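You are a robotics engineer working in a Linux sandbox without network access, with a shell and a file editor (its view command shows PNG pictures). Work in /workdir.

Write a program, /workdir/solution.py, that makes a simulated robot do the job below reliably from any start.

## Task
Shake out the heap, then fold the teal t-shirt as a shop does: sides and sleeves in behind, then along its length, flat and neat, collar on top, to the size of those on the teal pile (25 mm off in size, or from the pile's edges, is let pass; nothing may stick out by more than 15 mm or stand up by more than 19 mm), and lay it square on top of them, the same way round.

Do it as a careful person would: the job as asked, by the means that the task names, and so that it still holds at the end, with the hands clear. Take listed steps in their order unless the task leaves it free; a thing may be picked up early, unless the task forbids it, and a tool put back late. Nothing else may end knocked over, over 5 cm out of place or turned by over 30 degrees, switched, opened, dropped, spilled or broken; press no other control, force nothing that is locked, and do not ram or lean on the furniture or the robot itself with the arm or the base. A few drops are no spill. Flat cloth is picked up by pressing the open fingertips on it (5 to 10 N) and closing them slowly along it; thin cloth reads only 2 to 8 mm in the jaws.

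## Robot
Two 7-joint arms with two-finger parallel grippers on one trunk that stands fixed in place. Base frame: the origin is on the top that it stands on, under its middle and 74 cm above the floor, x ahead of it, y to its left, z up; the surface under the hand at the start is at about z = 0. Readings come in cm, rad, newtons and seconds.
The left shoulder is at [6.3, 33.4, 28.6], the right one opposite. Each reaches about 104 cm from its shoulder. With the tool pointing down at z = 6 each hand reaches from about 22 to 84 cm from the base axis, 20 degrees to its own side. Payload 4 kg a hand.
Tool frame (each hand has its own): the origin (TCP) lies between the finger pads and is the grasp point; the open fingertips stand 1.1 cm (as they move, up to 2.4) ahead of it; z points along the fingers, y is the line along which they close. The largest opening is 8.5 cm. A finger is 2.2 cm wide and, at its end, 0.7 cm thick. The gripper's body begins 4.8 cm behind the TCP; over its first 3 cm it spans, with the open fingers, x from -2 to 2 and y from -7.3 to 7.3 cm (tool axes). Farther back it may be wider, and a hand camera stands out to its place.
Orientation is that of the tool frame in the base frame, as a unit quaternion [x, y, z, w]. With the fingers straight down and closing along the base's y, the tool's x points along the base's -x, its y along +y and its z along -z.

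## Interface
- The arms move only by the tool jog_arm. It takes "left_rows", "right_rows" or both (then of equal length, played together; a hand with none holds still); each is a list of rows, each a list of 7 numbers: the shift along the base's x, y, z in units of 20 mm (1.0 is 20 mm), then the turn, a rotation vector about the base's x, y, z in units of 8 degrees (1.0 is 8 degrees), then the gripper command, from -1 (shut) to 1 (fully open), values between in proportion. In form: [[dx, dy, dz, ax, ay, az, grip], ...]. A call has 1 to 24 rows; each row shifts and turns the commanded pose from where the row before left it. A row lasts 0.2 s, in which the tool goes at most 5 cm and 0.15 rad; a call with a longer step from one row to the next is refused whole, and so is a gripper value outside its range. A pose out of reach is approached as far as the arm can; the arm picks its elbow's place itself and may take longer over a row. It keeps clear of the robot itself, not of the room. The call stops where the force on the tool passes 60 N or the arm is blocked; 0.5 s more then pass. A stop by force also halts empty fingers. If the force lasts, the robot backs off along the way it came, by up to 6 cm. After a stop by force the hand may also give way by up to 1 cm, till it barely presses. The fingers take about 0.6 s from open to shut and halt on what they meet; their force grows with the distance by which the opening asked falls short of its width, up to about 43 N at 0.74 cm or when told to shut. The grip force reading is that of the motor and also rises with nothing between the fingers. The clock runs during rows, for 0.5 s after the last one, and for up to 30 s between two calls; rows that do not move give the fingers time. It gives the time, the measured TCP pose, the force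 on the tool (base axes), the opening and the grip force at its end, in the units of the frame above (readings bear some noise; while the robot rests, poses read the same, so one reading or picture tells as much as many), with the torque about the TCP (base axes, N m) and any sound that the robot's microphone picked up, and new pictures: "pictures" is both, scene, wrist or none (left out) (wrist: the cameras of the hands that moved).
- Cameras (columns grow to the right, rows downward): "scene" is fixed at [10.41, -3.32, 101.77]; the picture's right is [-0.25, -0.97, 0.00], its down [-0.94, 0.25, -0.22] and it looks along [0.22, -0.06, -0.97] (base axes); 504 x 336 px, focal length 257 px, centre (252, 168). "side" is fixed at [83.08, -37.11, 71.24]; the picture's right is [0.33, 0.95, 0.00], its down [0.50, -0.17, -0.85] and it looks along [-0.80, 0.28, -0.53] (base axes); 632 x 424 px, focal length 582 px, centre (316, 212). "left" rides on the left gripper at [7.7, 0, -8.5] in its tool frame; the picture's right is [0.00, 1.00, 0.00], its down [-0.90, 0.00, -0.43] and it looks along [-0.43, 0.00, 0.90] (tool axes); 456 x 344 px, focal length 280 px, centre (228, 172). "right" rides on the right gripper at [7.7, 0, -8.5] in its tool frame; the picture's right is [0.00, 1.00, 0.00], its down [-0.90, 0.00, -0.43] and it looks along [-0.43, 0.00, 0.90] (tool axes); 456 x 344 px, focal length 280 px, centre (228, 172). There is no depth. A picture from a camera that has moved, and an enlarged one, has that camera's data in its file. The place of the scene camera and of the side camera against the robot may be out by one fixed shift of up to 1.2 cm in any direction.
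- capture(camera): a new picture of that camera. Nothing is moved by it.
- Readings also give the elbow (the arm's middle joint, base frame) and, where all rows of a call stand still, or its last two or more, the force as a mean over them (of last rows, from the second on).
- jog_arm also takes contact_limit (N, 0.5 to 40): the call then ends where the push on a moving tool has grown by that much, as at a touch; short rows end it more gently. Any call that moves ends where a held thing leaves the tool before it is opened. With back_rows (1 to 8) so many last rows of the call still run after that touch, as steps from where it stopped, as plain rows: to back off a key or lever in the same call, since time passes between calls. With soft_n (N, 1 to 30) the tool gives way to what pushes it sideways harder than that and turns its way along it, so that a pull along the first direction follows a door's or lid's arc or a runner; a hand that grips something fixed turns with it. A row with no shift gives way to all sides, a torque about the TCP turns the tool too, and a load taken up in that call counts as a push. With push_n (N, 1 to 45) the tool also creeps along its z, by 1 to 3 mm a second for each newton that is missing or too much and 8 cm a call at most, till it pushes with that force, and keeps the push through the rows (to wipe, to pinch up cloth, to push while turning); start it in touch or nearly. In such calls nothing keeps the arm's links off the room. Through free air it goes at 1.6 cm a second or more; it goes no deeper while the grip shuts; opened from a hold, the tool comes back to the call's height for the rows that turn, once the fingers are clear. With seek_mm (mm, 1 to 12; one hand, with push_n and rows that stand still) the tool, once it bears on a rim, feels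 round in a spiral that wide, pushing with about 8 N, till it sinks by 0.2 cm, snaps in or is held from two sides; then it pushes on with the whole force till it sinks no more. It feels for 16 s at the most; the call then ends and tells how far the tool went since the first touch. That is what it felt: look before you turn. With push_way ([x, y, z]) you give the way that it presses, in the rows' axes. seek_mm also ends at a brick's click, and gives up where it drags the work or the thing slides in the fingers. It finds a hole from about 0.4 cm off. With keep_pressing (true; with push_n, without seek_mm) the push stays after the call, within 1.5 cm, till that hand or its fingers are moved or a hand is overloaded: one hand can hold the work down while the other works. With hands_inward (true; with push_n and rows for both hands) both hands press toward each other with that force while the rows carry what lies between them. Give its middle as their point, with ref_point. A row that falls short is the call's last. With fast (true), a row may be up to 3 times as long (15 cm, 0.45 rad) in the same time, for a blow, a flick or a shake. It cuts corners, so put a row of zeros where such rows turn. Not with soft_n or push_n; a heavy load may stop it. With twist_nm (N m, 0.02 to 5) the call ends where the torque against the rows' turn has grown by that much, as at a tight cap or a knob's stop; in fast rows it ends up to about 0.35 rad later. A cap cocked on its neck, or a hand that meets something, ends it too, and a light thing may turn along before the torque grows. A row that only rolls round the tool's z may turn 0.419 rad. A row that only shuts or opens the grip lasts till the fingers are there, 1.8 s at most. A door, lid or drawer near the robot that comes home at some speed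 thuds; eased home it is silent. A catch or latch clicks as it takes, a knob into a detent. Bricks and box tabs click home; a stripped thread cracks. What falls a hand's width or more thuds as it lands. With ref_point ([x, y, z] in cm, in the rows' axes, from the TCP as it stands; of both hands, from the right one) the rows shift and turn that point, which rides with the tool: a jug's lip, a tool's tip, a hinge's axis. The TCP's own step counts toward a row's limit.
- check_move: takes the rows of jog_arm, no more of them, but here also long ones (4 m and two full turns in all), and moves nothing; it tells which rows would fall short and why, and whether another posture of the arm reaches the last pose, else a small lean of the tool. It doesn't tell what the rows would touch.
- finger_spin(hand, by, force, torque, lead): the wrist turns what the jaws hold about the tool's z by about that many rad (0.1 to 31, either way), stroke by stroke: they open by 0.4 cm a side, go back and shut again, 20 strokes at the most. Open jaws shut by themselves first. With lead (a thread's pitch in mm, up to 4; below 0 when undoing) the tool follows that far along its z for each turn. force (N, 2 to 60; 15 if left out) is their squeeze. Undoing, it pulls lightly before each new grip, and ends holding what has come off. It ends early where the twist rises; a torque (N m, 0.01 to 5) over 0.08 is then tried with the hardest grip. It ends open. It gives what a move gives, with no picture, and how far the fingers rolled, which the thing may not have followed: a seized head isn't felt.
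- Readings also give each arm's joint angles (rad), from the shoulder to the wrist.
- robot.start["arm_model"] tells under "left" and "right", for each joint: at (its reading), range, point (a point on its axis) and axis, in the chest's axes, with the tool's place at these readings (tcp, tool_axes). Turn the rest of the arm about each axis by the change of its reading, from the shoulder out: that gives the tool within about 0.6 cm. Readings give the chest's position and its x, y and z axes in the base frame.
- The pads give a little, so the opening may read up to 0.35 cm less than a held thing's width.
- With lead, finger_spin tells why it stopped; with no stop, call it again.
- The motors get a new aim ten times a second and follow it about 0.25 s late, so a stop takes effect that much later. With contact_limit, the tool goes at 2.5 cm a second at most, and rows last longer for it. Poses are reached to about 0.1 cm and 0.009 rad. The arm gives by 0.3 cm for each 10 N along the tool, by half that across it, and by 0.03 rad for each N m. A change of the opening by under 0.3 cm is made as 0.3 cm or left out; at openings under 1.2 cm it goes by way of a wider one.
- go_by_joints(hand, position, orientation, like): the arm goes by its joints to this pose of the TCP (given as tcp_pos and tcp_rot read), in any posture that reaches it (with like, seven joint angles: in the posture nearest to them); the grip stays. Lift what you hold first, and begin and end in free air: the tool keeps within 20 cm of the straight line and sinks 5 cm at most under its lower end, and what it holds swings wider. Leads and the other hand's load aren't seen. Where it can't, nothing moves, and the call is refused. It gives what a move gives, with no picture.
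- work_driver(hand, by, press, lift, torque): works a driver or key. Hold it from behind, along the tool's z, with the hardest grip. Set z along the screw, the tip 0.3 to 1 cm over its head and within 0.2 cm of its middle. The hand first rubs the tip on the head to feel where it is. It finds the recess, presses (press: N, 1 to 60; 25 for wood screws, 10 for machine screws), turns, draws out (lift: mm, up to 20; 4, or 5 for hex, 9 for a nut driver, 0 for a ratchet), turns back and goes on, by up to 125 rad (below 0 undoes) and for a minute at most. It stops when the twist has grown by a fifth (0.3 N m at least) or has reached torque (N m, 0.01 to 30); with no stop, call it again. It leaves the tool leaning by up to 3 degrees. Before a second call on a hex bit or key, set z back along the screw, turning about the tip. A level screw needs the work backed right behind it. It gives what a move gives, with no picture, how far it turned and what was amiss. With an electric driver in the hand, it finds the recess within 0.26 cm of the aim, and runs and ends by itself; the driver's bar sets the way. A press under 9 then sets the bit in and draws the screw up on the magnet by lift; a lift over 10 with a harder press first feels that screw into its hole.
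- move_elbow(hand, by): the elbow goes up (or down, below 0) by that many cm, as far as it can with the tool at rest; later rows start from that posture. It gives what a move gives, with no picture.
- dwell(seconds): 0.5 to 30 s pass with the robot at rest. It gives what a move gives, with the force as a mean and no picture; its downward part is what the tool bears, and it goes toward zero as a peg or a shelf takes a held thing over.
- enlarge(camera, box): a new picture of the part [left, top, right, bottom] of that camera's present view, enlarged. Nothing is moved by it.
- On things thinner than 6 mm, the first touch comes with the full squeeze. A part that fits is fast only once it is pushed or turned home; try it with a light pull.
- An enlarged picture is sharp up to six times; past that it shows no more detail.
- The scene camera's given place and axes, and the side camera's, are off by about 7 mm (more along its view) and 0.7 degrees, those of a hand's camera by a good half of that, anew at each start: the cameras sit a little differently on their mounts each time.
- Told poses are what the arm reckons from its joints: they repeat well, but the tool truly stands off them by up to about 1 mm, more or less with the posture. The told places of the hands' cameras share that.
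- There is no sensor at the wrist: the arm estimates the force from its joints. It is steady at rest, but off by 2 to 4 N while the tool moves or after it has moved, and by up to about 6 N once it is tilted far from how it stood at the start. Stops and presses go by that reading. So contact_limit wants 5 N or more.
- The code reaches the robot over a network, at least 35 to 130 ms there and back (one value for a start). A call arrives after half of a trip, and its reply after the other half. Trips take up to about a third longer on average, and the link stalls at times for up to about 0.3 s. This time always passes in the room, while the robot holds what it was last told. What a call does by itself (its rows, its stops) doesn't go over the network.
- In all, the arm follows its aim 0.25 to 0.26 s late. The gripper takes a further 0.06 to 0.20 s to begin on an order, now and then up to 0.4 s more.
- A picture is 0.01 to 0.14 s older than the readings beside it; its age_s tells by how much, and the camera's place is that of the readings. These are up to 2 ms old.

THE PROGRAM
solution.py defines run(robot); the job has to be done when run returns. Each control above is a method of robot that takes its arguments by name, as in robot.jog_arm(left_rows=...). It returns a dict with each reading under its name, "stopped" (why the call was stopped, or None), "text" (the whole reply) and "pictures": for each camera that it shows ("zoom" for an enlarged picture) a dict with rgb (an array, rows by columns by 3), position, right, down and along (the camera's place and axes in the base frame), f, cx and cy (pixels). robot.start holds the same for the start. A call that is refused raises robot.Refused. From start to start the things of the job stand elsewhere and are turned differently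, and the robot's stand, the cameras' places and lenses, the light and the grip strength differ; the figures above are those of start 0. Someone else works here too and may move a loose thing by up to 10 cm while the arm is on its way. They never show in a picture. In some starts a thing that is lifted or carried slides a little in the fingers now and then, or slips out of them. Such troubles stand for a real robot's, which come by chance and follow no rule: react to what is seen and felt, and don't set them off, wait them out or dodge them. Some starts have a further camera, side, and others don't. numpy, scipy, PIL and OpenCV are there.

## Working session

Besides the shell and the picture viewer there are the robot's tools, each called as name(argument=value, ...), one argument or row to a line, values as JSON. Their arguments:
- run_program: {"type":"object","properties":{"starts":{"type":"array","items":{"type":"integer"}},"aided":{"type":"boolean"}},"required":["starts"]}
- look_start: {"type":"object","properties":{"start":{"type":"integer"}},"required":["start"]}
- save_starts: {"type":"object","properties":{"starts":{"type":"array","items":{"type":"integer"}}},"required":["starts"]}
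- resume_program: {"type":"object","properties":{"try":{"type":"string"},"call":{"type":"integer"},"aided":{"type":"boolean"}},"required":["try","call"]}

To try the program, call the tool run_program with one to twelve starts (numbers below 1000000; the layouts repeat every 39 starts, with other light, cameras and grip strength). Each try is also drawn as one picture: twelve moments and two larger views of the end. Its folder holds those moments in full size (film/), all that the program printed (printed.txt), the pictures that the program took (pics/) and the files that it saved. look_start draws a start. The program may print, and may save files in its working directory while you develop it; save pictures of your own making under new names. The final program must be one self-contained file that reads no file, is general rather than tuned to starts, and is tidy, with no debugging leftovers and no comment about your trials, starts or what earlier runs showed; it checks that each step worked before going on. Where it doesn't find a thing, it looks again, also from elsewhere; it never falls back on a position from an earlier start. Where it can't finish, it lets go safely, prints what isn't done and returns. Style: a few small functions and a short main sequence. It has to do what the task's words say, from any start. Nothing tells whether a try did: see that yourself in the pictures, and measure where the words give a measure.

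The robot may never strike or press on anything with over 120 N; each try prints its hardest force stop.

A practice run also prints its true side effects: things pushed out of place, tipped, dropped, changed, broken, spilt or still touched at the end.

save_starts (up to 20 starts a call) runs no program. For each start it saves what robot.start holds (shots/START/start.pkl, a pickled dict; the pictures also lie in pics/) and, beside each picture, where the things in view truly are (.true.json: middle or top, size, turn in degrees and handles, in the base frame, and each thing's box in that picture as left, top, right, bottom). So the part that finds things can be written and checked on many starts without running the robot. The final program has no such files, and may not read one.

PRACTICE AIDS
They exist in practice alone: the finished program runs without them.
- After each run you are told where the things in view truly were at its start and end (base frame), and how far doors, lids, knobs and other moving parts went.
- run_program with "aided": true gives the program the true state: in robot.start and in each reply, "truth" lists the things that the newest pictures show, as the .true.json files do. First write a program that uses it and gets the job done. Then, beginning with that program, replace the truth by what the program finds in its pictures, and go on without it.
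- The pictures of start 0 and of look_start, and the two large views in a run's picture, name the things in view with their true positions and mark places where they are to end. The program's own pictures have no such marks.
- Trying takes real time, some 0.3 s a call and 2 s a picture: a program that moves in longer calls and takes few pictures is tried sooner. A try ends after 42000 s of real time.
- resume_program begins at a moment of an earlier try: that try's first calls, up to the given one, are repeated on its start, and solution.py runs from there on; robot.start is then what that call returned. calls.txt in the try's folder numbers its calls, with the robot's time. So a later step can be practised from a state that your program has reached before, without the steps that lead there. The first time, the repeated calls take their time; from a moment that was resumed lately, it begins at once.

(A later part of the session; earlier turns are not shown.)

View /workdir/view/a.png

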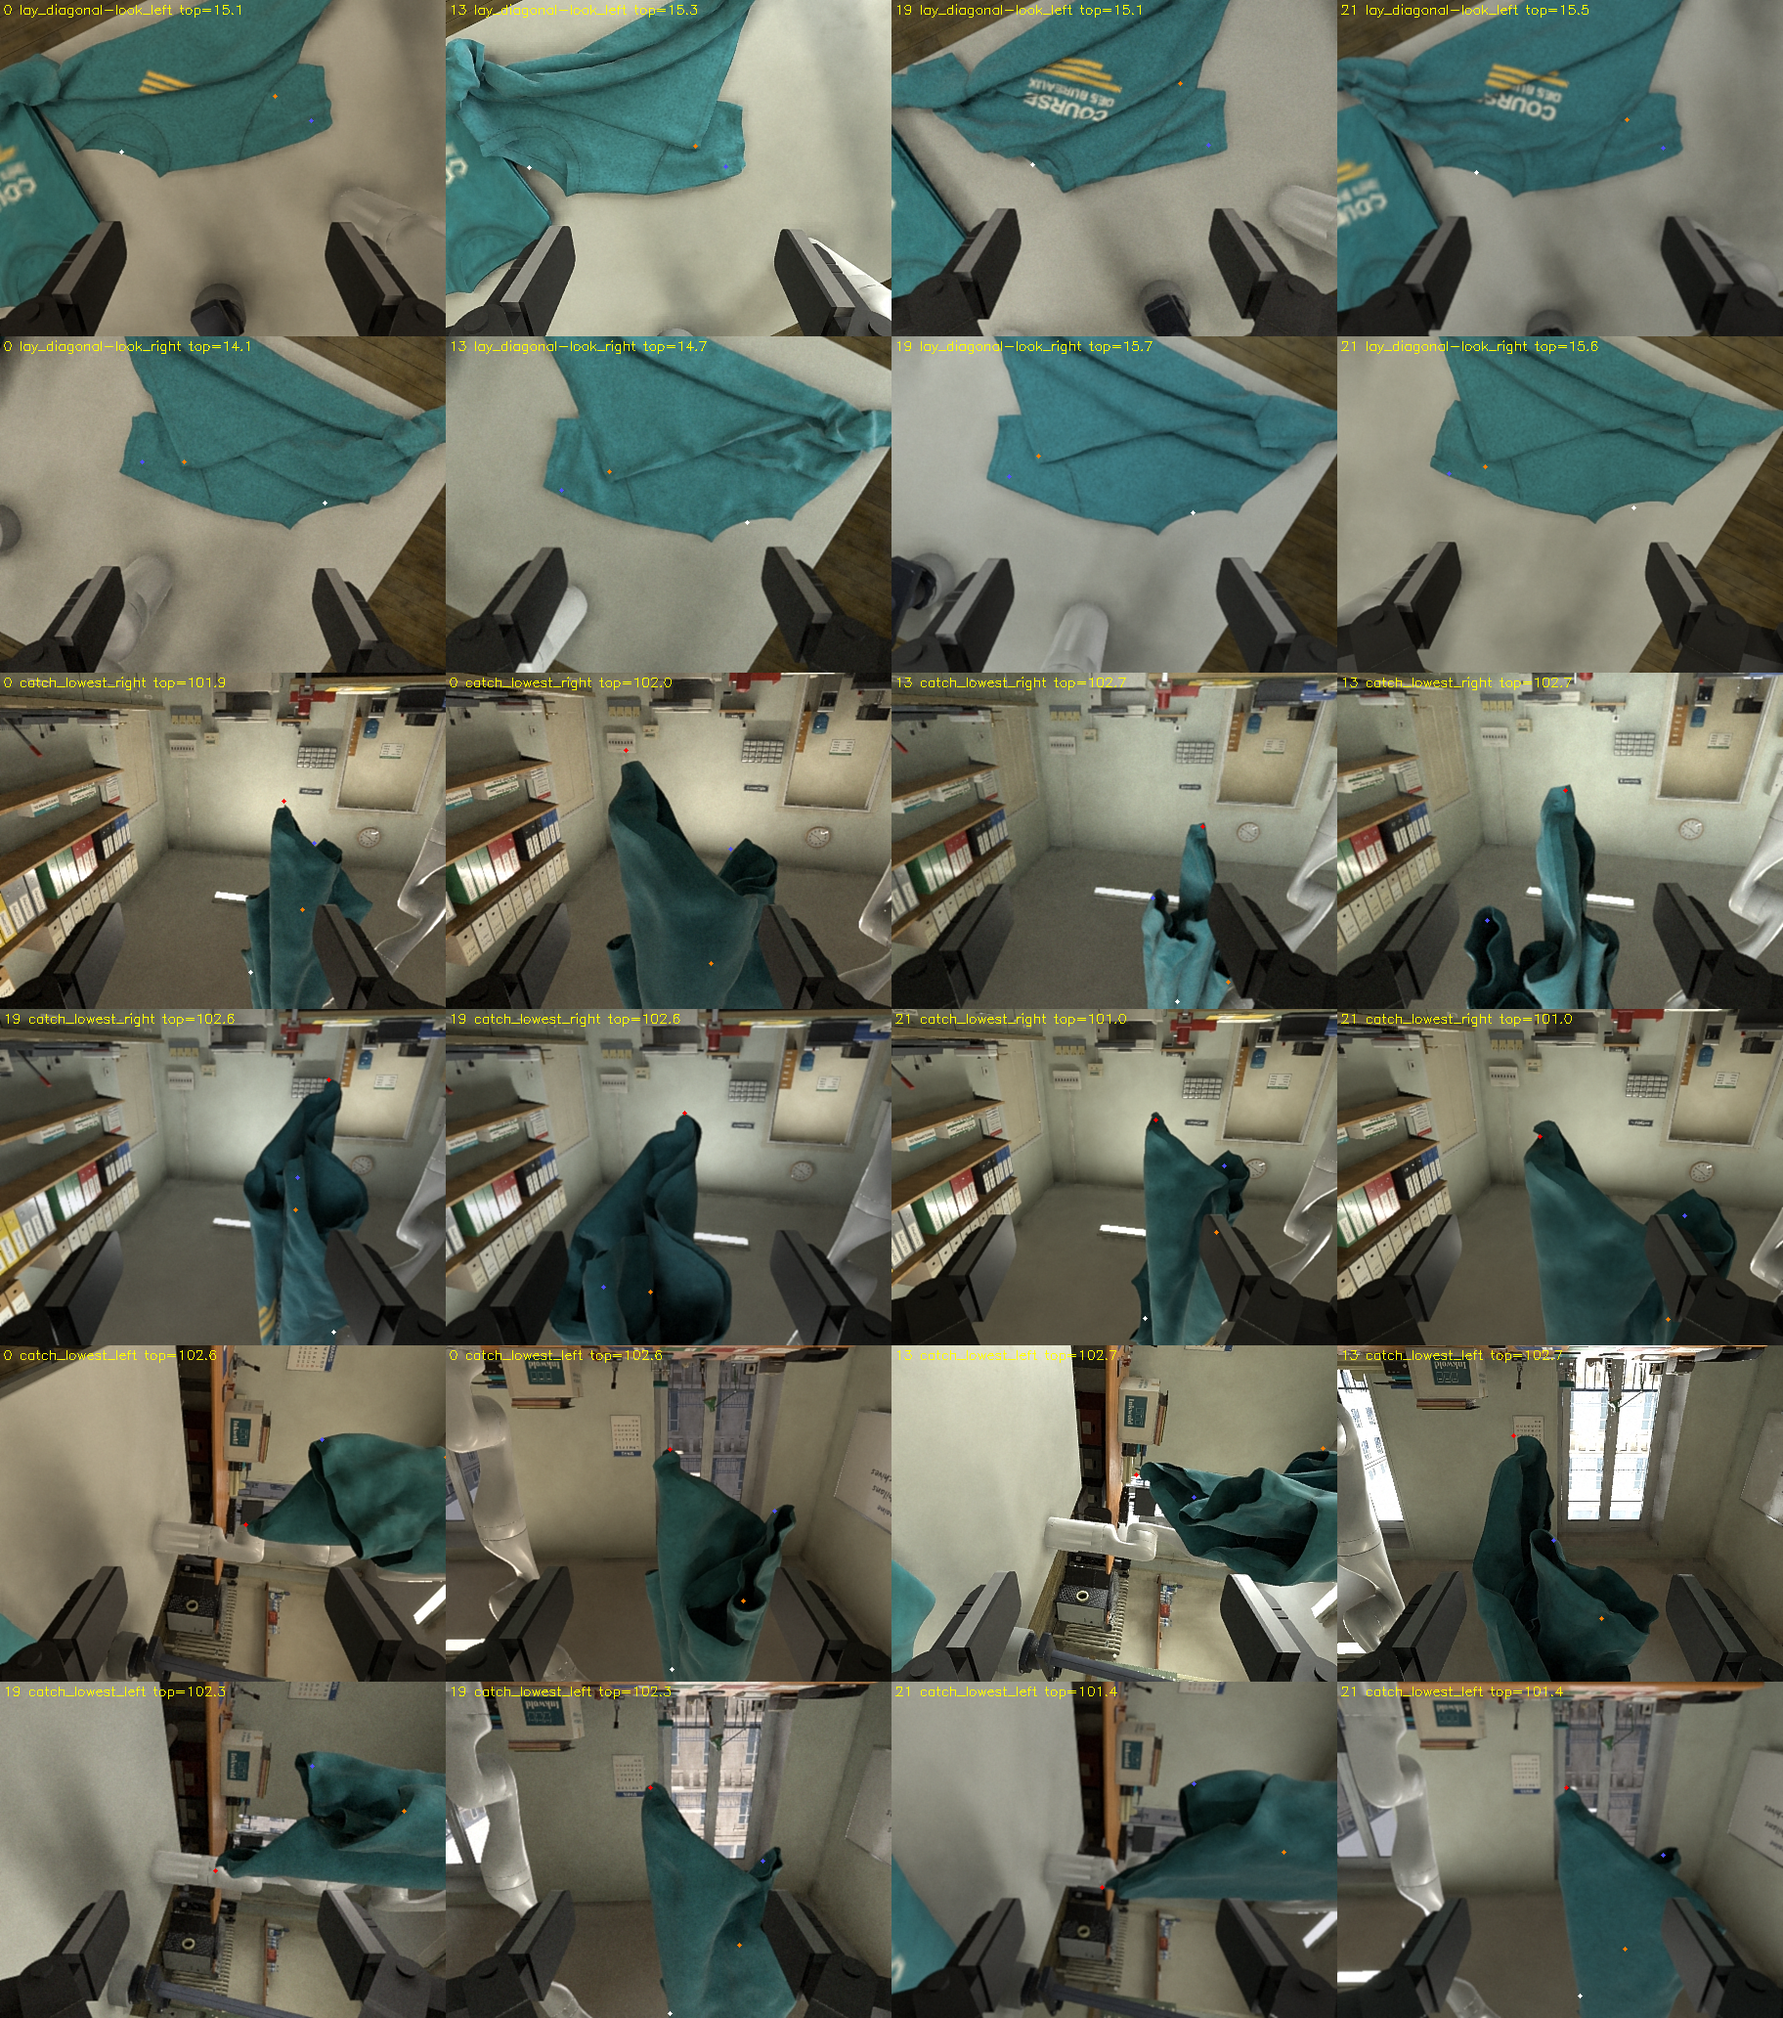

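```bash
cd /workdir; sed -n '55,130p' old/src12/main.py; sed -n '20,52p' runs/012_start0/log.txt | cut -c1-200
```

```text
# ---------------------------------------------------------------- the steps

def lift_heap(arms, pile):
    plan = overview(arms, pile)
    middle = plan.xyz[plan.cloth].mean(0)
    if np.hypot(middle[0] - 6, middle[1] - 33) > 60:
        p, heading = find_tip(arms, pile, "right", middle)
        arms.pinch({"right": (p, facing("right", p, heading))})
        arms.move({"right": (at_height(p, 14),)}, {"right": ([36, 0, 9], 20)}, {"right": ([33, 4, 4],)})
        arms.release(["right"])
        plan = overview(arms, pile)
        middle = plan.xyz[plan.cloth].mean(0)
    arms.go("right", [58, -40, 27], CATCH)
    p, heading = find_tip(arms, pile, "left", middle)
    arms.pinch({"left": (p, facing("left", p, heading))})
    arms.move({"left": (at_height(p, 20),)}, {"left": ([42, -2, 60], -40)}, {"left": ([48, -6, 99], -40)})
    arms.shake(["left"], 1)


CATCH = tool([0.2, 1, 0], -UP)


def catch_lowest(arms):
    """Take the hanging cloth's lowest tip with the right hand; gives the hanging length."""
    holder, ahead = arms.pos("left"), CATCH.apply([0, 0, 1])
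    arms.state = arms.robot.dwell(seconds=1.0)
    first = lowest_ray(arms.picture("right"), holder)
    arms.move({"right": (sum(first) - 15 * ahead + 1.8 * UP, CATCH, 1)})
    tip = meeting_point([first, lowest_ray(arms.picture("right"), holder)])
    note("tip", first=sum(first), tip=tip)
    if np.linalg.norm(tip - sum(first)) > 12:
        raise Trouble("the lowest tip does not hang still")
    arms.move({"right": (tip - 9 * ahead + 2 * UP,)}, {"right": (tip + 0.5 * ahead + 2 * UP,)}, step=3)
    arms.set_grip(["right"], -1)
    arms.check_hold(HANDS)
    return np.linalg.norm(holder - tip)


def lay_diagonal(arms, pile, length):
    x1 = min(62, pile.far - 5)
    x0, left = max(25, x1 - 34), min(20, pile.middle[1] - 14)

    def both(x, z):
        return {"left": ([x, left, z], 0), "right": ([x, left - min(68, length - 7), z], -90)}

    arms.move({"left": ([40, 4, 80], -10), "right": ([42, -33, 42], tool([0.4, 0.8, -1], [0, -1, 0]))}, both(x0, 54))
    arms.shake(HANDS, 1)
    arms.move(both(x0 + 2, 44), both(x1, 13))
    arms.set_grip(["left"], 0.2)
    arms.move({"left": ([x1 - 6, left - 6, 30], -10, 1)})
    return see_shirt(arms.look("left", [x1 - 18, left - 24, 52], [x1 - 27, left - 24, 0], [1, -0.5, 0]), pile)


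def along_y(left, right, rise=0.0):
    """Legs for two hands that hold a line of the shirt across the robot."""
    def both(x, z, lean=0):
        rot = Rotation.from_euler("y", lean, degrees=True) * tool(-UP, way(-90))
        return {"left": ([x, left, z], rot), "right": ([x, right, z + rise], rot)}
    return both


def spread(arms, pile, plan):
    origin, heading, score = plan.fit(SLEEVE, range(-90, 10, 3))
    note("diagonal", neck=origin + 2.2 * way(heading), heading=heading, score=score)
    p, left = origin + 8.8 * way(heading) + 21 * way(heading - 90), pile.collar_y - 8.5
    arms.pinch({"left": (p, heading)})
    arms.move({"left": (p + [3, 3, 20], heading - 15), "right": ([52, left - 52, 26], -90)}, along_y(left, left - 54, 1.5)(42, 59))
    both = along_y(left, arms.stretch(9), 1.5)
    arms.move(both(42, 59))
    arms.shake(HANDS, 2)
    x = max(14, pile.far - 52)
    arms.move(both(pile.far + 8, 54), both(pile.far + 9, 27), both(pile.far - 12, 15), both(x + 2, 7), both(x, 3.5))
    arms.release(HANDS)
    return overview(arms, pile)


17 lift_heap/pinch/move t=47.0 real=41 | [24.42, -0.58, 9.86] F[-0.2, -0.8, -1.6] w5.0/0.0 | [57.97, -40.0, 26.99] F[0.6, -1.0, -4.9] w8.52/0.1 
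18 lift_heap/pinch/move t=48.3 real=59 | [24.48, -0.52, 2.79] F[0.2, 0.1, 0.4] w5.0/0.1 | [57.97, -40.0, 27.0] F[0.5, -1.0, -4.9] w8.52/0.0 
19 lift_heap/pinch t=56.2 real=284 | [24.53, -0.56, 2.65] F[0.0, -0.4, 6.7] w0.8/10.8 | [57.97, -40.0, 26.99] F[0.5, -1.0, -5.0] w8.52/0.0 
20 lift_heap/pinch/set_grip t=57.2 real=308 | [24.53, -0.56, 2.65] F[0.1, -0.4, 6.6] w0.8/10.2 | [57.97, -40.0, 26.99] F[0.6, -1.0, -5.0] w8.52/0.1 
21 lift_heap/move t=62.5 real=460 | [46.73, -5.15, 90.85] F[1.1, -3.1, -0.1] w0.8/8.4 | [57.97, -40.0, 26.99] F[0.6, -1.0, -5.1] w8.52/0.0 
22 lift_heap/move t=63.8 real=489 | [47.83, -5.89, 98.7] F[0.8, -1.9, 1.0] w0.8/9.1 | [57.97, -40.0, 27.0] F[0.6, -0.9, -4.9] w8.52/0.0 
23 lift_heap/shake t=65.8 real=534 | [47.9, -5.98, 98.6] F[-0.7, -2.9, 1.5] w0.8/8.9 | [57.97, -40.0, 27.0] F[0.6, -0.9, -5.0] w8.52/0.0 
24 catch_lowest t=67.3 real=565 | [47.92, -5.97, 98.66] F[-1.0, -2.9, 1.0] w0.8/8.8 | [57.97, -40.0, 26.99] F[0.6, -0.9, -5.0] w8.52/0.0 
25 PIC catch_lowest_right [[55.3, -13.6, 29.6], [50.0, -7.3, 51.3], [50.5, -7.2, 96.2], [49.1, -3.0, 40.1]] neck [58.8, -2.7, 75.0] open 0.07 top 101.9 box [[41.5, -11.9, 43.7], [59.9, -9.4, 47.7], [6
26 catch_lowest/move t=69.9 real=613 | [47.89, -5.95, 98.68] F[-1.0, -2.9, 1.1] w0.8/8.8 | [51.91, -19.4, 35.5] F[1.2, -2.3, -5.4] w8.52/0.0 
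27 PIC catch_lowest_right [[55.4, -13.5, 29.6], [50.0, -7.2, 51.3], [50.5, -7.2, 96.2], [49.1, -3.0, 40.1]] neck [58.8, -2.7, 75.1] open 0.07 top 102.0 box [[41.5, -11.9, 43.7], [60.0, -9.4, 47.7], [6
## tip first=[54.8, -4.6, 33.6] tip=[55.0, -13.6, 30.4]
28 catch_lowest/move t=71.7 real=644 | [47.91, -5.97, 98.66] F[-1.0, -2.9, 1.0] w0.8/8.9 | [55.18, -13.1, 32.35] F[0.8, -1.3, -5.0] w8.52/0.0 
29 catch_lowest/set_grip t=75.0 real=704 | [47.91, -5.96, 98.67] F[-1.0, -2.9, 1.0] w0.8/9.0 | [55.18, -13.13, 32.35] F[1.1, -1.5, -4.8] w0.28/42.6 
## caught length=68.95
30 lay_diagonal/move t=78.7 real=780 | [25.0, 10.63, 54.07] F[0.1, 0.0, -0.6] w0.76/8.3 | [24.87, -51.18, 54.11] F[-0.5, 1.6, -1.8] w0.28/43.0 
31 lay_diagonal/shake t=80.2 real=808 | [24.97, 10.67, 54.03] F[-0.3, -0.7, -0.6] w0.76/7.2 | [24.94, -51.22, 53.97] F[0.7, 2.4, -1.1] w0.28/42.7 
32 lay_diagonal/move t=83.9 real=876 | [52.07, 10.58, 13.09] F[0.2, 0.0, -0.8] w0.76/7.7 | [52.0, -51.34, 13.18] F[0.3, 0.0, -1.5] w0.28/42.6 
33 lay_diagonal/set_grip t=85.4 real=911 | [52.08, 10.58, 13.1] F[0.3, 0.1, -0.6] w5.16/0.0 | [51.99, -51.34, 13.17] F[0.3, 0.1, -1.5] w0.28/42.4 
34 lay_diagonal/move t=87.0 real=946 | [45.9, 4.56, 29.99] F[-1.2, 0.6, 0.0] w8.52/0.1 | [51.99, -51.33, 13.17] F[0.4, 0.0, -1.4] w0.28/42.5 
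35 lay_diagonal/look/move t=88.7 real=981 | [29.27, -11.99, 41.75] F[0.1, 0.7, 1.6] w8.52/0.0 | [51.99, -51.34, 13.17] F[0.3, 0.0, -1.4] w0.28/42.9 
36 PIC lay_diagonal-look_left [[52.0, -53.6, 13.0], [32.6, -28.0, 1.1], [49.9, 16.3, 5.4], [25.2, -32.6, 0.1]] neck [36.1, 2.0, 0.2] open 0.4 top 15.1 box [[52.1, -53.8, 11.8], [54.4, 13.7, 5.3], [40.
## diagonal neck=[35.7, 1.4, 0.0] heading=-43.21 score=0.79
37 spread/pinch/move t=91.3 real=1030 | [26.08, -18.41, 9.76] F[-0.4, -1.7, -0.3] w5.04/0.1 | [52.0, -51.34, 13.18] F[0.3, 0.0, -1.5] w0.28/42.3 
38 spread/pinch/move t=92.5 real=1051 | [26.09, -18.35, 2.82] F[-0.6, -0.6, -0.9] w5.04/0.1 | [52.0, -51.33, 13.17] F[0.3, 0.0, -1.5] w0.28/42.2 
39 spread/pinch t=96.0 real=1126 | [26.24, -18.42, 2.69] F[0.7, 0.3, 6.7] w0.28/42.7 | [51.99, -51.34, 13.17] F[0.4, 0.0, -1.5] w0.28/43.1 
40 spread/pinch/set_grip t=97.0 real=1150 | [26.24, -18.42, 2.69] F[0.8, 0.2, 6.7] w0.28/41.8 | [52.0, -51.34, 13.17] F[0.4, 0.0, -1.5] w0.28/43.0 
41 spread/move t=101.1 real=1220 | [41.82, -6.8, 58.59] F[-1.2, -0.8, -0.8] w0.28/42.7 | [42.02, -60.92, 60.52] F[1.1, 1.9, -1.8] w0.28/42.8 
42 spread/stretch t=105.5 real=1291 | [41.71, -7.23, 58.53] F[-0.2, -4.6, 0.0] w0.28/41.6 | [42.16, -69.43, 60.46] F[-0.3, 6.3, -2.3] w0.28/43.1 STOP stopped in row 9 (right hand): the force on the to
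43 spread/move t=106.5 real=1304 | [41.99, -6.81, 58.99] F[-1.0, -3.2, -0.7] w0.28/42.2 | [41.89, -68.48, 60.46] F[1.4, 3.9, -1.3] w0.28/42.3 
44 spread/shake t=109.7 real=1352 | [41.99, -6.77, 59.06] F[1.0, -4.2, 0.0] w0.28/42.4 | [41.9, -68.5, 60.43] F[0.7, 5.0, -1.3] w0.28/43.2 
45 spread/move t=115.0 real=1438 | [24.49, -7.04, 9.46] F[-1.7, -4.1, 0.6] w0.28/42.0 | [24.19, -68.25, 10.76] F[1.1, 5.1, 0.4] w0.28/42.9 
46 spread/move t=116.2 real=1461 | [14.19, -7.13, 3.61] F[-0.7, -3.5, 2.1] w0.28/42.1 | [13.93, -68.3, 4.98] F[1.7, 5.4, -0.3] w0.28/43.1 
```

View /workdir/runs/014_start0/film.png

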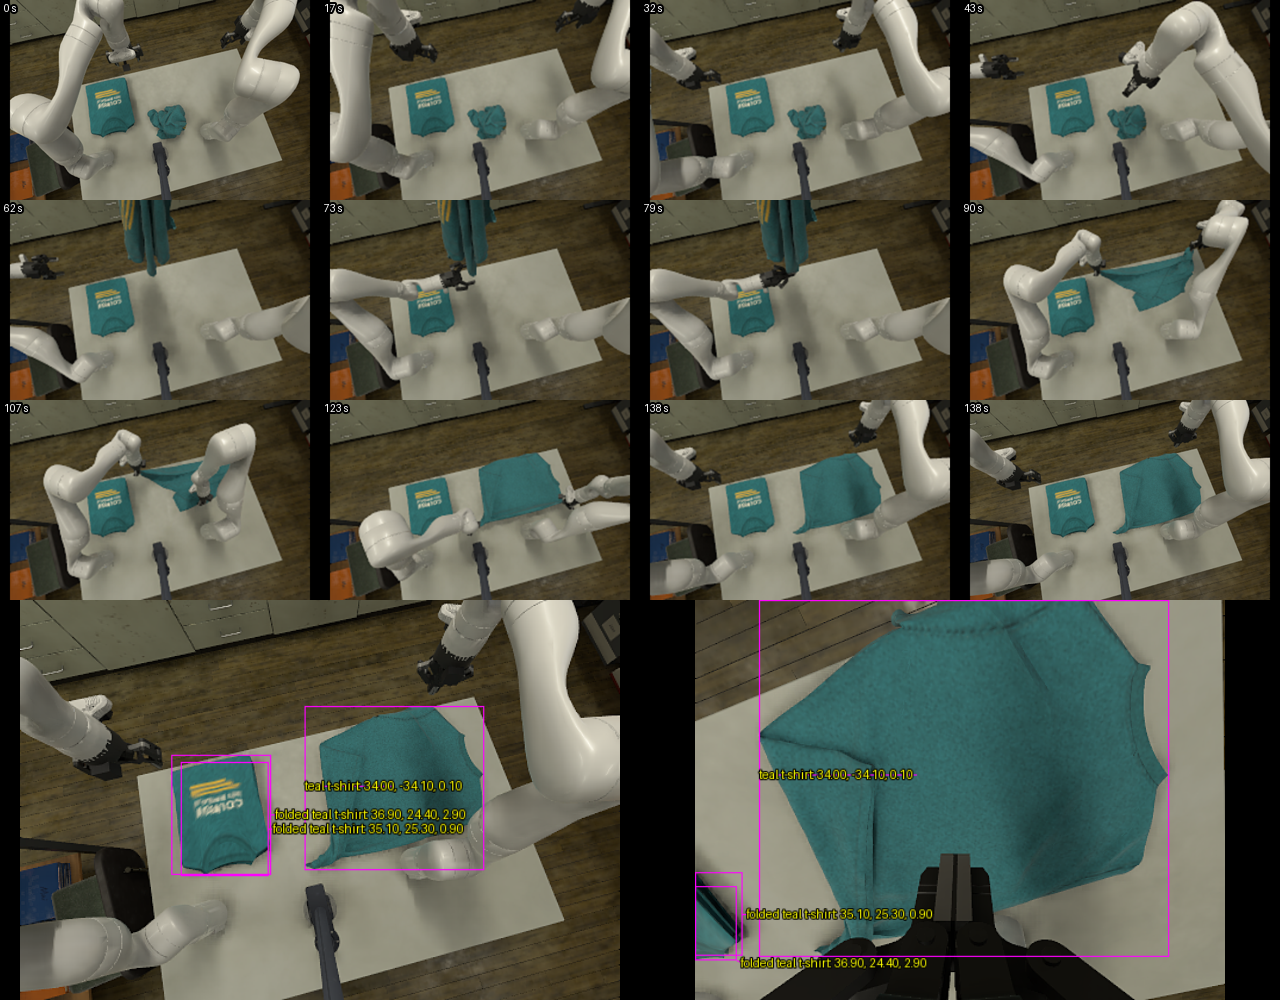

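```bash
cd /workdir; for r in 012 014; do for d in runs/${r}_start*; do echo -n "$d: "; grep -E "^[0-9]+ (lift_heap/shake|catch_lowest/set_grip|lay_diagonal/shake|spread/stretch|take_near_side/stretch|take_near_side/pinch t|spread/pinch t|lift_heap/pinch t)" $d/log.txt | python3 -c "
import sys,re
for l in sys.stdin:
    w=re.findall(r'w([\d.]+)/([\d.]+)',l); print(l.split()[1].split('/')[-1][:5], ' '.join(f'{a}/{float(b):.0f}' for a,b in w if float(a)<3), end=' | ')
print()"; done; done; cat runs/014_start0/calls.txt | sed -n '17,42p' | cut -c1-220
```

```text
runs/012_start0: pinch 0.8/11 | shake 0.8/9 | set_g 0.8/9 0.28/43 | shake 0.76/7 0.28/43 | pinch 0.28/43 0.28/43 | stret 0.28/42 0.28/43 | 
runs/012_start1: pinch 0.8/7 | shake 0.68/5 | set_g 0.68/5 0.41/3 | shake 0.68/4 0.41/3 | pinch 0.65/3 0.41/3 | stret 0.32/23 0.41/3 | 
runs/012_start13: pinch 0.76/28 | pinch 0.92/36 | shake 0.88/36 | set_g 0.88/36 0.28/31 | shake 0.8/35 0.28/30 | pinch 0.32/30 0.28/30 | stret 0.32/29 0.28/30 | 
runs/012_start19: pinch 0.68/12 | shake 0.47/31 | set_g 0.47/30 0.29/31 | shake 0.47/31 0.29/31 | pinch 0.61/7 0.29/30 | stret 0.51/4 0.29/31 | 
runs/012_start2: pinch 0.84/8 | shake 0.81/7 | set_g 0.81/8 0.27/30 | shake 0.81/6 0.27/29 | pinch 0.32/28 0.27/30 | stret 0.32/29 0.27/30 | 
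runs/012_start21: pinch 0.81/9 | shake 0.65/4 | set_g 0.65/4 0.28/40 | shake 0.43/39 0.28/40 | pinch 0.28/40 0.28/40 | stret 0.28/40 0.28/40 | 
runs/012_start23: pinch 0.84/3 | shake 0.36/21 | set_g 0.36/22 0.36/26 | shake 0.32/21 0.36/27 | pinch 0.76/3 0.36/27 | stret 0.28/23 0.36/27 | 
runs/012_start25: pinch 0.76/14 | pinch 0.8/7 | shake 0.72/6 | set_g 0.72/6 0.25/26 | shake 0.72/6 0.25/26 | pinch 0.51/5 0.25/26 | stret 0.29/26 0.25/26 | 
runs/012_start3: pinch 0.8/8 | 
runs/012_start30: pinch 0.8/9 | shake 0.68/4 | set_g 0.68/4 0.32/12 | shake 0.44/38 0.32/12 | pinch 0.24/31 0.32/12 | stret 0.24/31 0.32/12 | 
runs/012_start7: pinch 0.77/8 | shake 0.41/31 | set_g 0.41/31 0.0/25 | 
runs/012_start8: pinch 0.65/19 | pinch 0.85/5 | shake 0.49/25 | set_g 0.49/25 0.29/24 | shake 0.49/25 0.29/25 | pinch 0.76/2 0.29/25 | stret 0.23/19 0.29/25 | 
runs/014_start0: pinch 0.72/22 | shake 0.68/20 | set_g 0.48/8 0.68/20 | shake 0.48/8 0.64/19 | pinch 0.48/8 0.32/6 | stret 0.52/8 0.32/6 | 
runs/014_start12: pinch 0.72/14 | shake 0.68/12 | set_g 0.23/36 0.68/12 | shake 0.23/36 0.68/12 | pinch 0.23/36 0.4/10 | stret 0.23/36 0.4/10 | 
runs/014_start13: pinch 0.76/20 | shake 0.72/19 | set_g 0.36/36 0.72/19 | shake 0.32/36 0.72/19 | pinch 0.32/36 0.4/6 | stret 0.36/36 0.4/6 | 
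runs/014_start19: pinch 0.68/16 | shake 0.61/14 | set_g 0.32/31 0.61/14 | shake 0.29/30 0.61/14 | pinch 0.29/31 0.4/12 | stret 0.29/31 0.4/11 | 
runs/014_start2: pinch 0.73/14 | shake 0.73/13 | set_g 0.27/24 0.73/14 | shake 0.27/23 0.73/14 | pinch 0.27/24 0.43/4 | stret 0.27/24 0.41/4 | 
runs/014_start21: pinch 0.65/18 | shake 0.53/39 | set_g 0.28/40 0.53/40 | shake 0.28/40 0.53/40 | pinch 0.28/40 0.4/15 | stret 0.28/40 0.4/14 | 
runs/014_start23: pinch 0.64/10 | shake 0.52/5 | set_g 0.28/27 0.52/5 | shake 0.28/26 0.52/5 | pinch 0.28/27 0.48/4 | stret 0.28/27 0.0/22 | 
runs/014_start25: pinch 0.68/10 | shake 0.61/7 | set_g 0.29/26 0.61/8 | shake 0.29/26 0.61/7 | pinch 0.29/25 0.36/26 | stret 0.29/25 0.36/26 | 
runs/014_start30: pinch 0.71/13 | shake 0.68/13 | set_g 0.32/38 0.68/13 | shake 0.32/38 0.68/12 | pinch 0.32/38 0.44/5 | stret 0.32/38 0.44/4 | 
runs/014_start6: pinch 0.73/17 | shake 0.73/17 | set_g 0.32/6 0.73/16 | shake 0.32/6 0.73/16 | pinch 0.32/6 0.32/35 | stret 0.32/6 0.32/35 | 
runs/014_start7: pinch 0.48/31 | shake 0.43/31 | set_g 0.24/31 0.43/31 | shake 0.24/30 0.43/31 | pinch 0.24/31 0.48/6 | stret 0.24/32 0.43/6 | 
runs/014_start8: pinch 0.68/11 | shake 0.43/25 | set_g 0.32/8 0.43/25 | shake 0.32/8 0.43/25 | pinch 0.32/8 0.52/4 | stret 0.32/8 0.29/24 | 
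17 46.5 s jog_arm
18 47.8 s jog_arm
19 56.1 s jog_arm
20 61.5 s jog_arm
21 62.4 s jog_arm
22 64.5 s jog_arm
23 66.9 s jog_arm
24 67.0 s capture
25 70.7 s jog_arm
26 70.8 s capture
27 72.7 s jog_arm
28 78.9 s jog_arm
29 83.1 s jog_arm
30 84.7 s jog_arm
31 88.4 s jog_arm
32 90.1 s jog_arm
33 92.4 s jog_arm
34 94.3 s jog_arm
35 94.3 s capture
36 97.5 s jog_arm
37 98.8 s jog_arm
38 107.1 s jog_arm
39 110.8 s jog_arm
40 114.9 s jog_arm
41 115.8 s jog_arm
42 117.7 s jog_arm
```

```bash
cd /workdir; sed -n '/def set_grip/,/def feel/p;/def pinch/,/def release/p' old/src12/arms.py; cat runs/013_start0/log.txt | cut -c1-200 | tail -32
```

```text
    def set_grip(self, hands, grip):
        self.jog({hand: [[0] * 6 + [grip]] * 2 for hand in hands}, may_stop=True)

    def feel_height(self, hand, p):
    def pinch(self, targets, opening=5.0, level=0.3):
        """Press the open fingertips on the cloth at each hand's (place, orientation) and draw them together."""
        start = grip_for(opening)
        poses = {hand: (at_height(p, level + tip_ahead(opening) + 0.4), rot) for hand, (p, rot) in targets.items()}
        self.move({hand: (p + 7 * UP, aim(hand, p, rot, level=True), start) for hand, (p, rot) in poses.items()})
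        self.move({hand: (p,) for hand, (p, _) in poses.items()}, step=2.5)
        rows = [[0] * 6 + [grip] for grip in [*np.arange(start - 0.2, -0.85, -0.2), -1]]
        self.jog({hand: rows for hand in targets}, push_n=7, push_way=[0, 0, -1])
        self.set_grip(targets, -1)
        self.check_hold(targets)

    def release(self, hands, sweep=None, opening=3.5):cat: runs/013_start0/log.txt: No such file or directory
```

```bash
cd /workdir; ls runs/013_start0 runs/013_start0/*; cat runs/013_start0/printed.txt | cut -c1-240 | head -60; ls -t src/*.py; cat src/st.py
```

```text
runs/013_start0/calls.txt
runs/013_start0/film.png
runs/013_start0/printed.txt
runs/013_start0/solution.py

runs/013_start0:
calls.txt
film
film.png
printed.txt
solution.py

runs/013_start0/film:
00_0s.png
01_9s.png
02_17s.png
03_23s.png
04_29s.png
05_34s.png
06_47s.png
07_55s.png
08_62s.png
09_67s.png
10_74s.png
11_76s.png
ramp to 2.45 then shut 55.4 144 2.65 6.5 0.72 22.5 None
lift 0.6 56.2 159 2.84 -0.6 0.72 22.1 None
ask 0.15 61.7 256 2.85 -0.7 0.72 21.9 None
shut 67.3 358 2.85 -0.7 0.72 22.5 None
ask 1.2 68.2 372 2.86 -0.7 1.24 0.2 None
shut 73.7 488 2.86 -0.7 0.72 19.5 None
ask 1.0 + shut 74.9 512 2.87 -0.7 0.72 24.1 None
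lift 4 75.8 535 6.96 -0.5 0.68 24.1 None
src/plan.py
src/arms.py
src/main.py
src/core.py
src/plan_kin.py
src/dev.py
src/e4.py
src/e3.py
src/base.py
src/st.py
src/ident.py
src/e2.py
src/e1.py
STARTS=[1,3,5,6,7,9,12,16,23,0,28,34]
```

```bash
cd /workdir; python tools/rp.py view/c.png 6 0.66 raw 012 all 'lay_diagonal-look'; python tools/rp.py view/b.png 6 0.66 raw 014 all 'lay_diagonal-look'; python -c "
import cv2,numpy as np
ims=[cv2.imread(f'view/{x}.png') for x in 'cb']
cv2.imwrite('view/a.png',np.vstack(ims))"; for d in runs/014_start*; do echo $d $(ls $d/film | tr '\n' ' ') $(grep -E "stretch|draw_over_edge/shake" $d/log.txt | cut -d' ' -f3); done
```

```text
runs/014_start0 00_0s.png 01_17s.png 02_32s.png 03_43s.png 04_62s.png 05_73s.png 06_79s.png 07_90s.png 08_107s.png 09_123s.png 10_138s.png 11_138s.png t=114.9 t=117.7
runs/014_start12 00_0s.png 01_15s.png 02_24s.png 03_35s.png 04_53s.png 05_67s.png 06_76s.png 07_87s.png 08_110s.png 09_125s.png 10_134s.png 11_134s.png t=109.9 t=112.7
runs/014_start13 00_0s.png 01_17s.png 02_29s.png 03_36s.png 04_48s.png 05_63s.png 06_76s.png 07_88s.png 08_108s.png 09_116s.png 10_132s.png 11_133s.png t=107.7 t=110.6
runs/014_start19 00_0s.png 01_14s.png 02_26s.png 03_40s.png 04_56s.png 05_69s.png 06_75s.png 07_89s.png 08_110s.png 09_125s.png 10_141s.png 11_142s.png t=116.7 t=119.4
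runs/014_start2 00_0s.png 01_14s.png 02_26s.png 03_40s.png 04_56s.png 05_70s.png 06_75s.png 07_87s.png 08_105s.png 09_120s.png 10_135s.png 11_135s.png t=112.1 t=114.7
runs/014_start21 00_0s.png 01_17s.png 02_29s.png 03_34s.png 04_45s.png 05_62s.png 06_80s.png 07_92s.png 08_111s.png 09_120s.png 10_135s.png 11_135s.png t=111.4 t=114.4
runs/014_start23 00_0s.png 01_18s.png 02_23s.png 03_34s.png 04_48s.png 05_57s.png 06_68s.png 07_74s.png 08_87s.png 09_106s.png 10_113s.png 11_113s.png t=113.0
runs/014_start25 00_0s.png 01_18s.png 02_29s.png 03_34s.png 04_46s.png 05_64s.png 06_82s.png 07_93s.png 08_108s.png 09_116s.png 10_129s.png 11_132s.png t=107.6 t=110.1
runs/014_start30 00_0s.png 01_15s.png 02_27s.png 03_40s.png 04_61s.png 05_74s.png 06_80s.png 07_92s.png 08_110s.png 09_126s.png 10_142s.png 11_143s.png t=117.3 t=120.1
runs/014_start6 00_0s.png 01_14s.png 02_26s.png 03_40s.png 04_56s.png 05_68s.png 06_80s.png 07_91s.png 08_110s.png 09_125s.png 10_140s.png 11_141s.png t=116.4 t=119.3
runs/014_start7 00_0s.png 01_16s.png 02_28s.png 03_42s.png 04_53s.png 05_64s.png 06_70s.png 07_83s.png 08_101s.png 09_117s.png 10_130s.png 11_133s.png t=107.6 t=110.4
runs/014_start8 00_0s.png 01_15s.png 02_26s.png 03_39s.png 04_53s.png 05_67s.png 06_75s.png 07_86s.png 08_103s.png 09_118s.png 10_133s.png 11_133s.png t=110.0 t=112.5
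```

View /workdir/view/a.png

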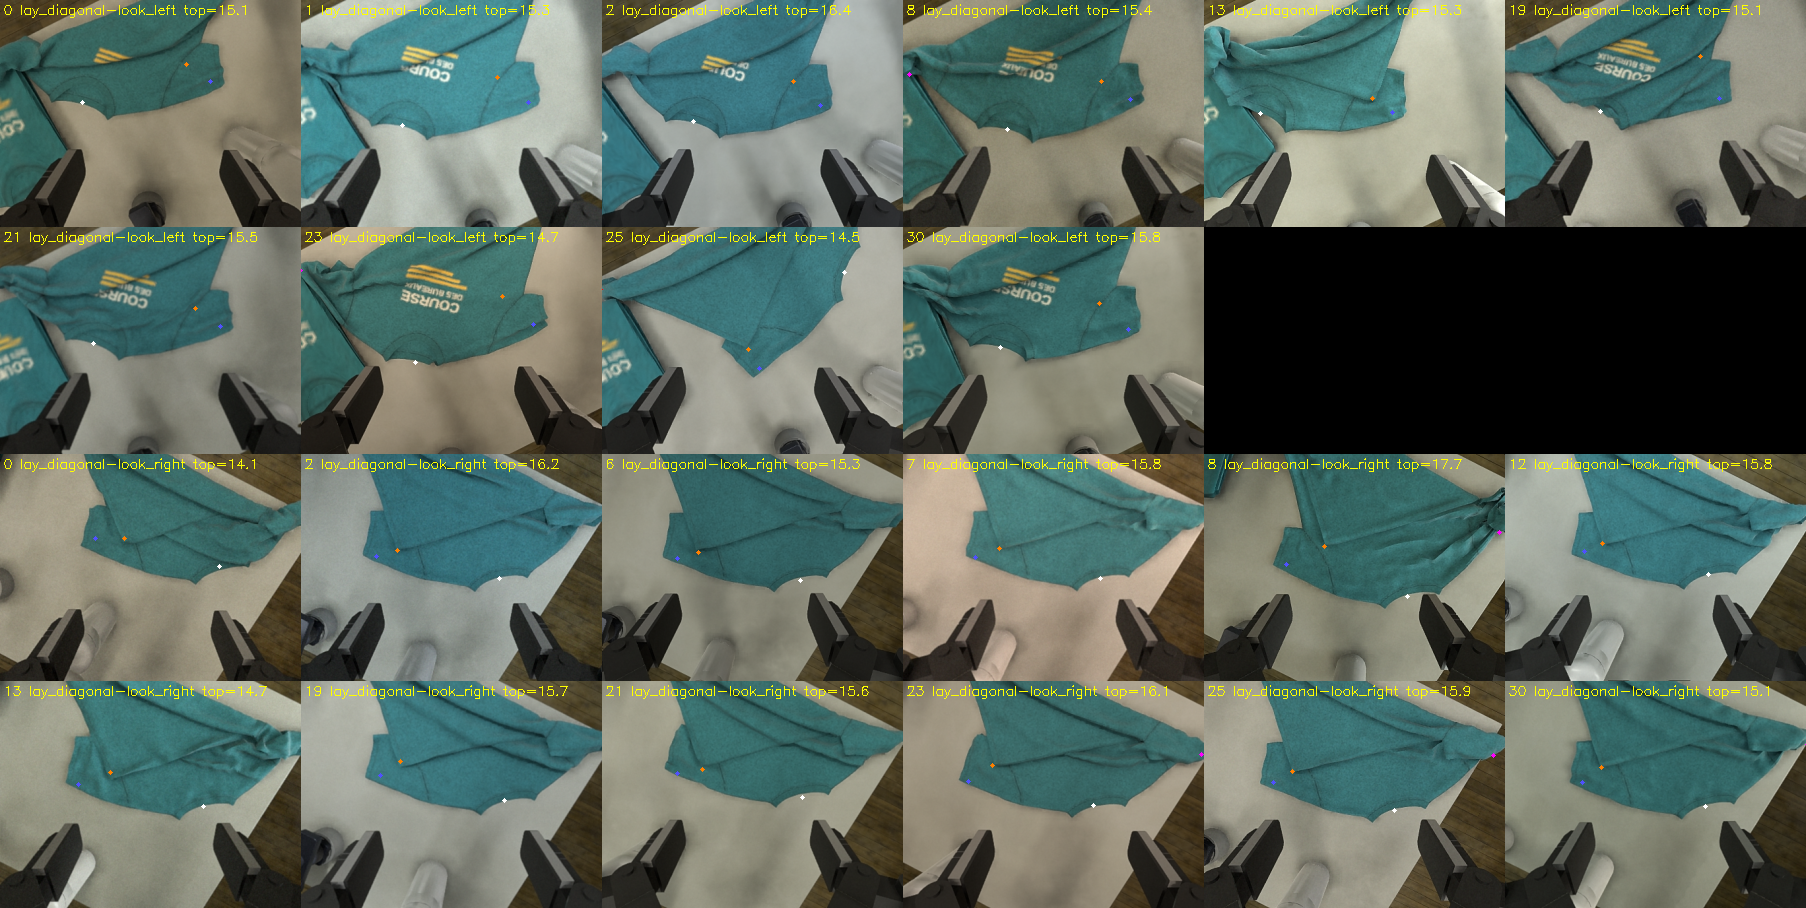

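```bash
cd /workdir; python -c "
import cv2,numpy as np
fs=['12/film/08_110s','13/film/08_108s','21/film/08_111s','25/film/08_108s','13/film/09_116s','25/film/09_116s','21/film/09_120s','2/film/09_120s']
ims=[cv2.imread('runs/014_start'+f+'.png') for f in fs]
print([i.shape for i in ims])
ims=[cv2.resize(i,(672,448)) for i in ims]+[np.zeros((448,672,3),np.uint8)]
cv2.imwrite('view/a.png',np.vstack([np.hstack(ims[i:i+3]) for i in (0,3,6)]))"
```

```text
[(400, 640, 3), (400, 640, 3), (400, 640, 3), (400, 640, 3), (400, 640, 3), (400, 640, 3), (400, 640, 3), (400, 640, 3)]
```

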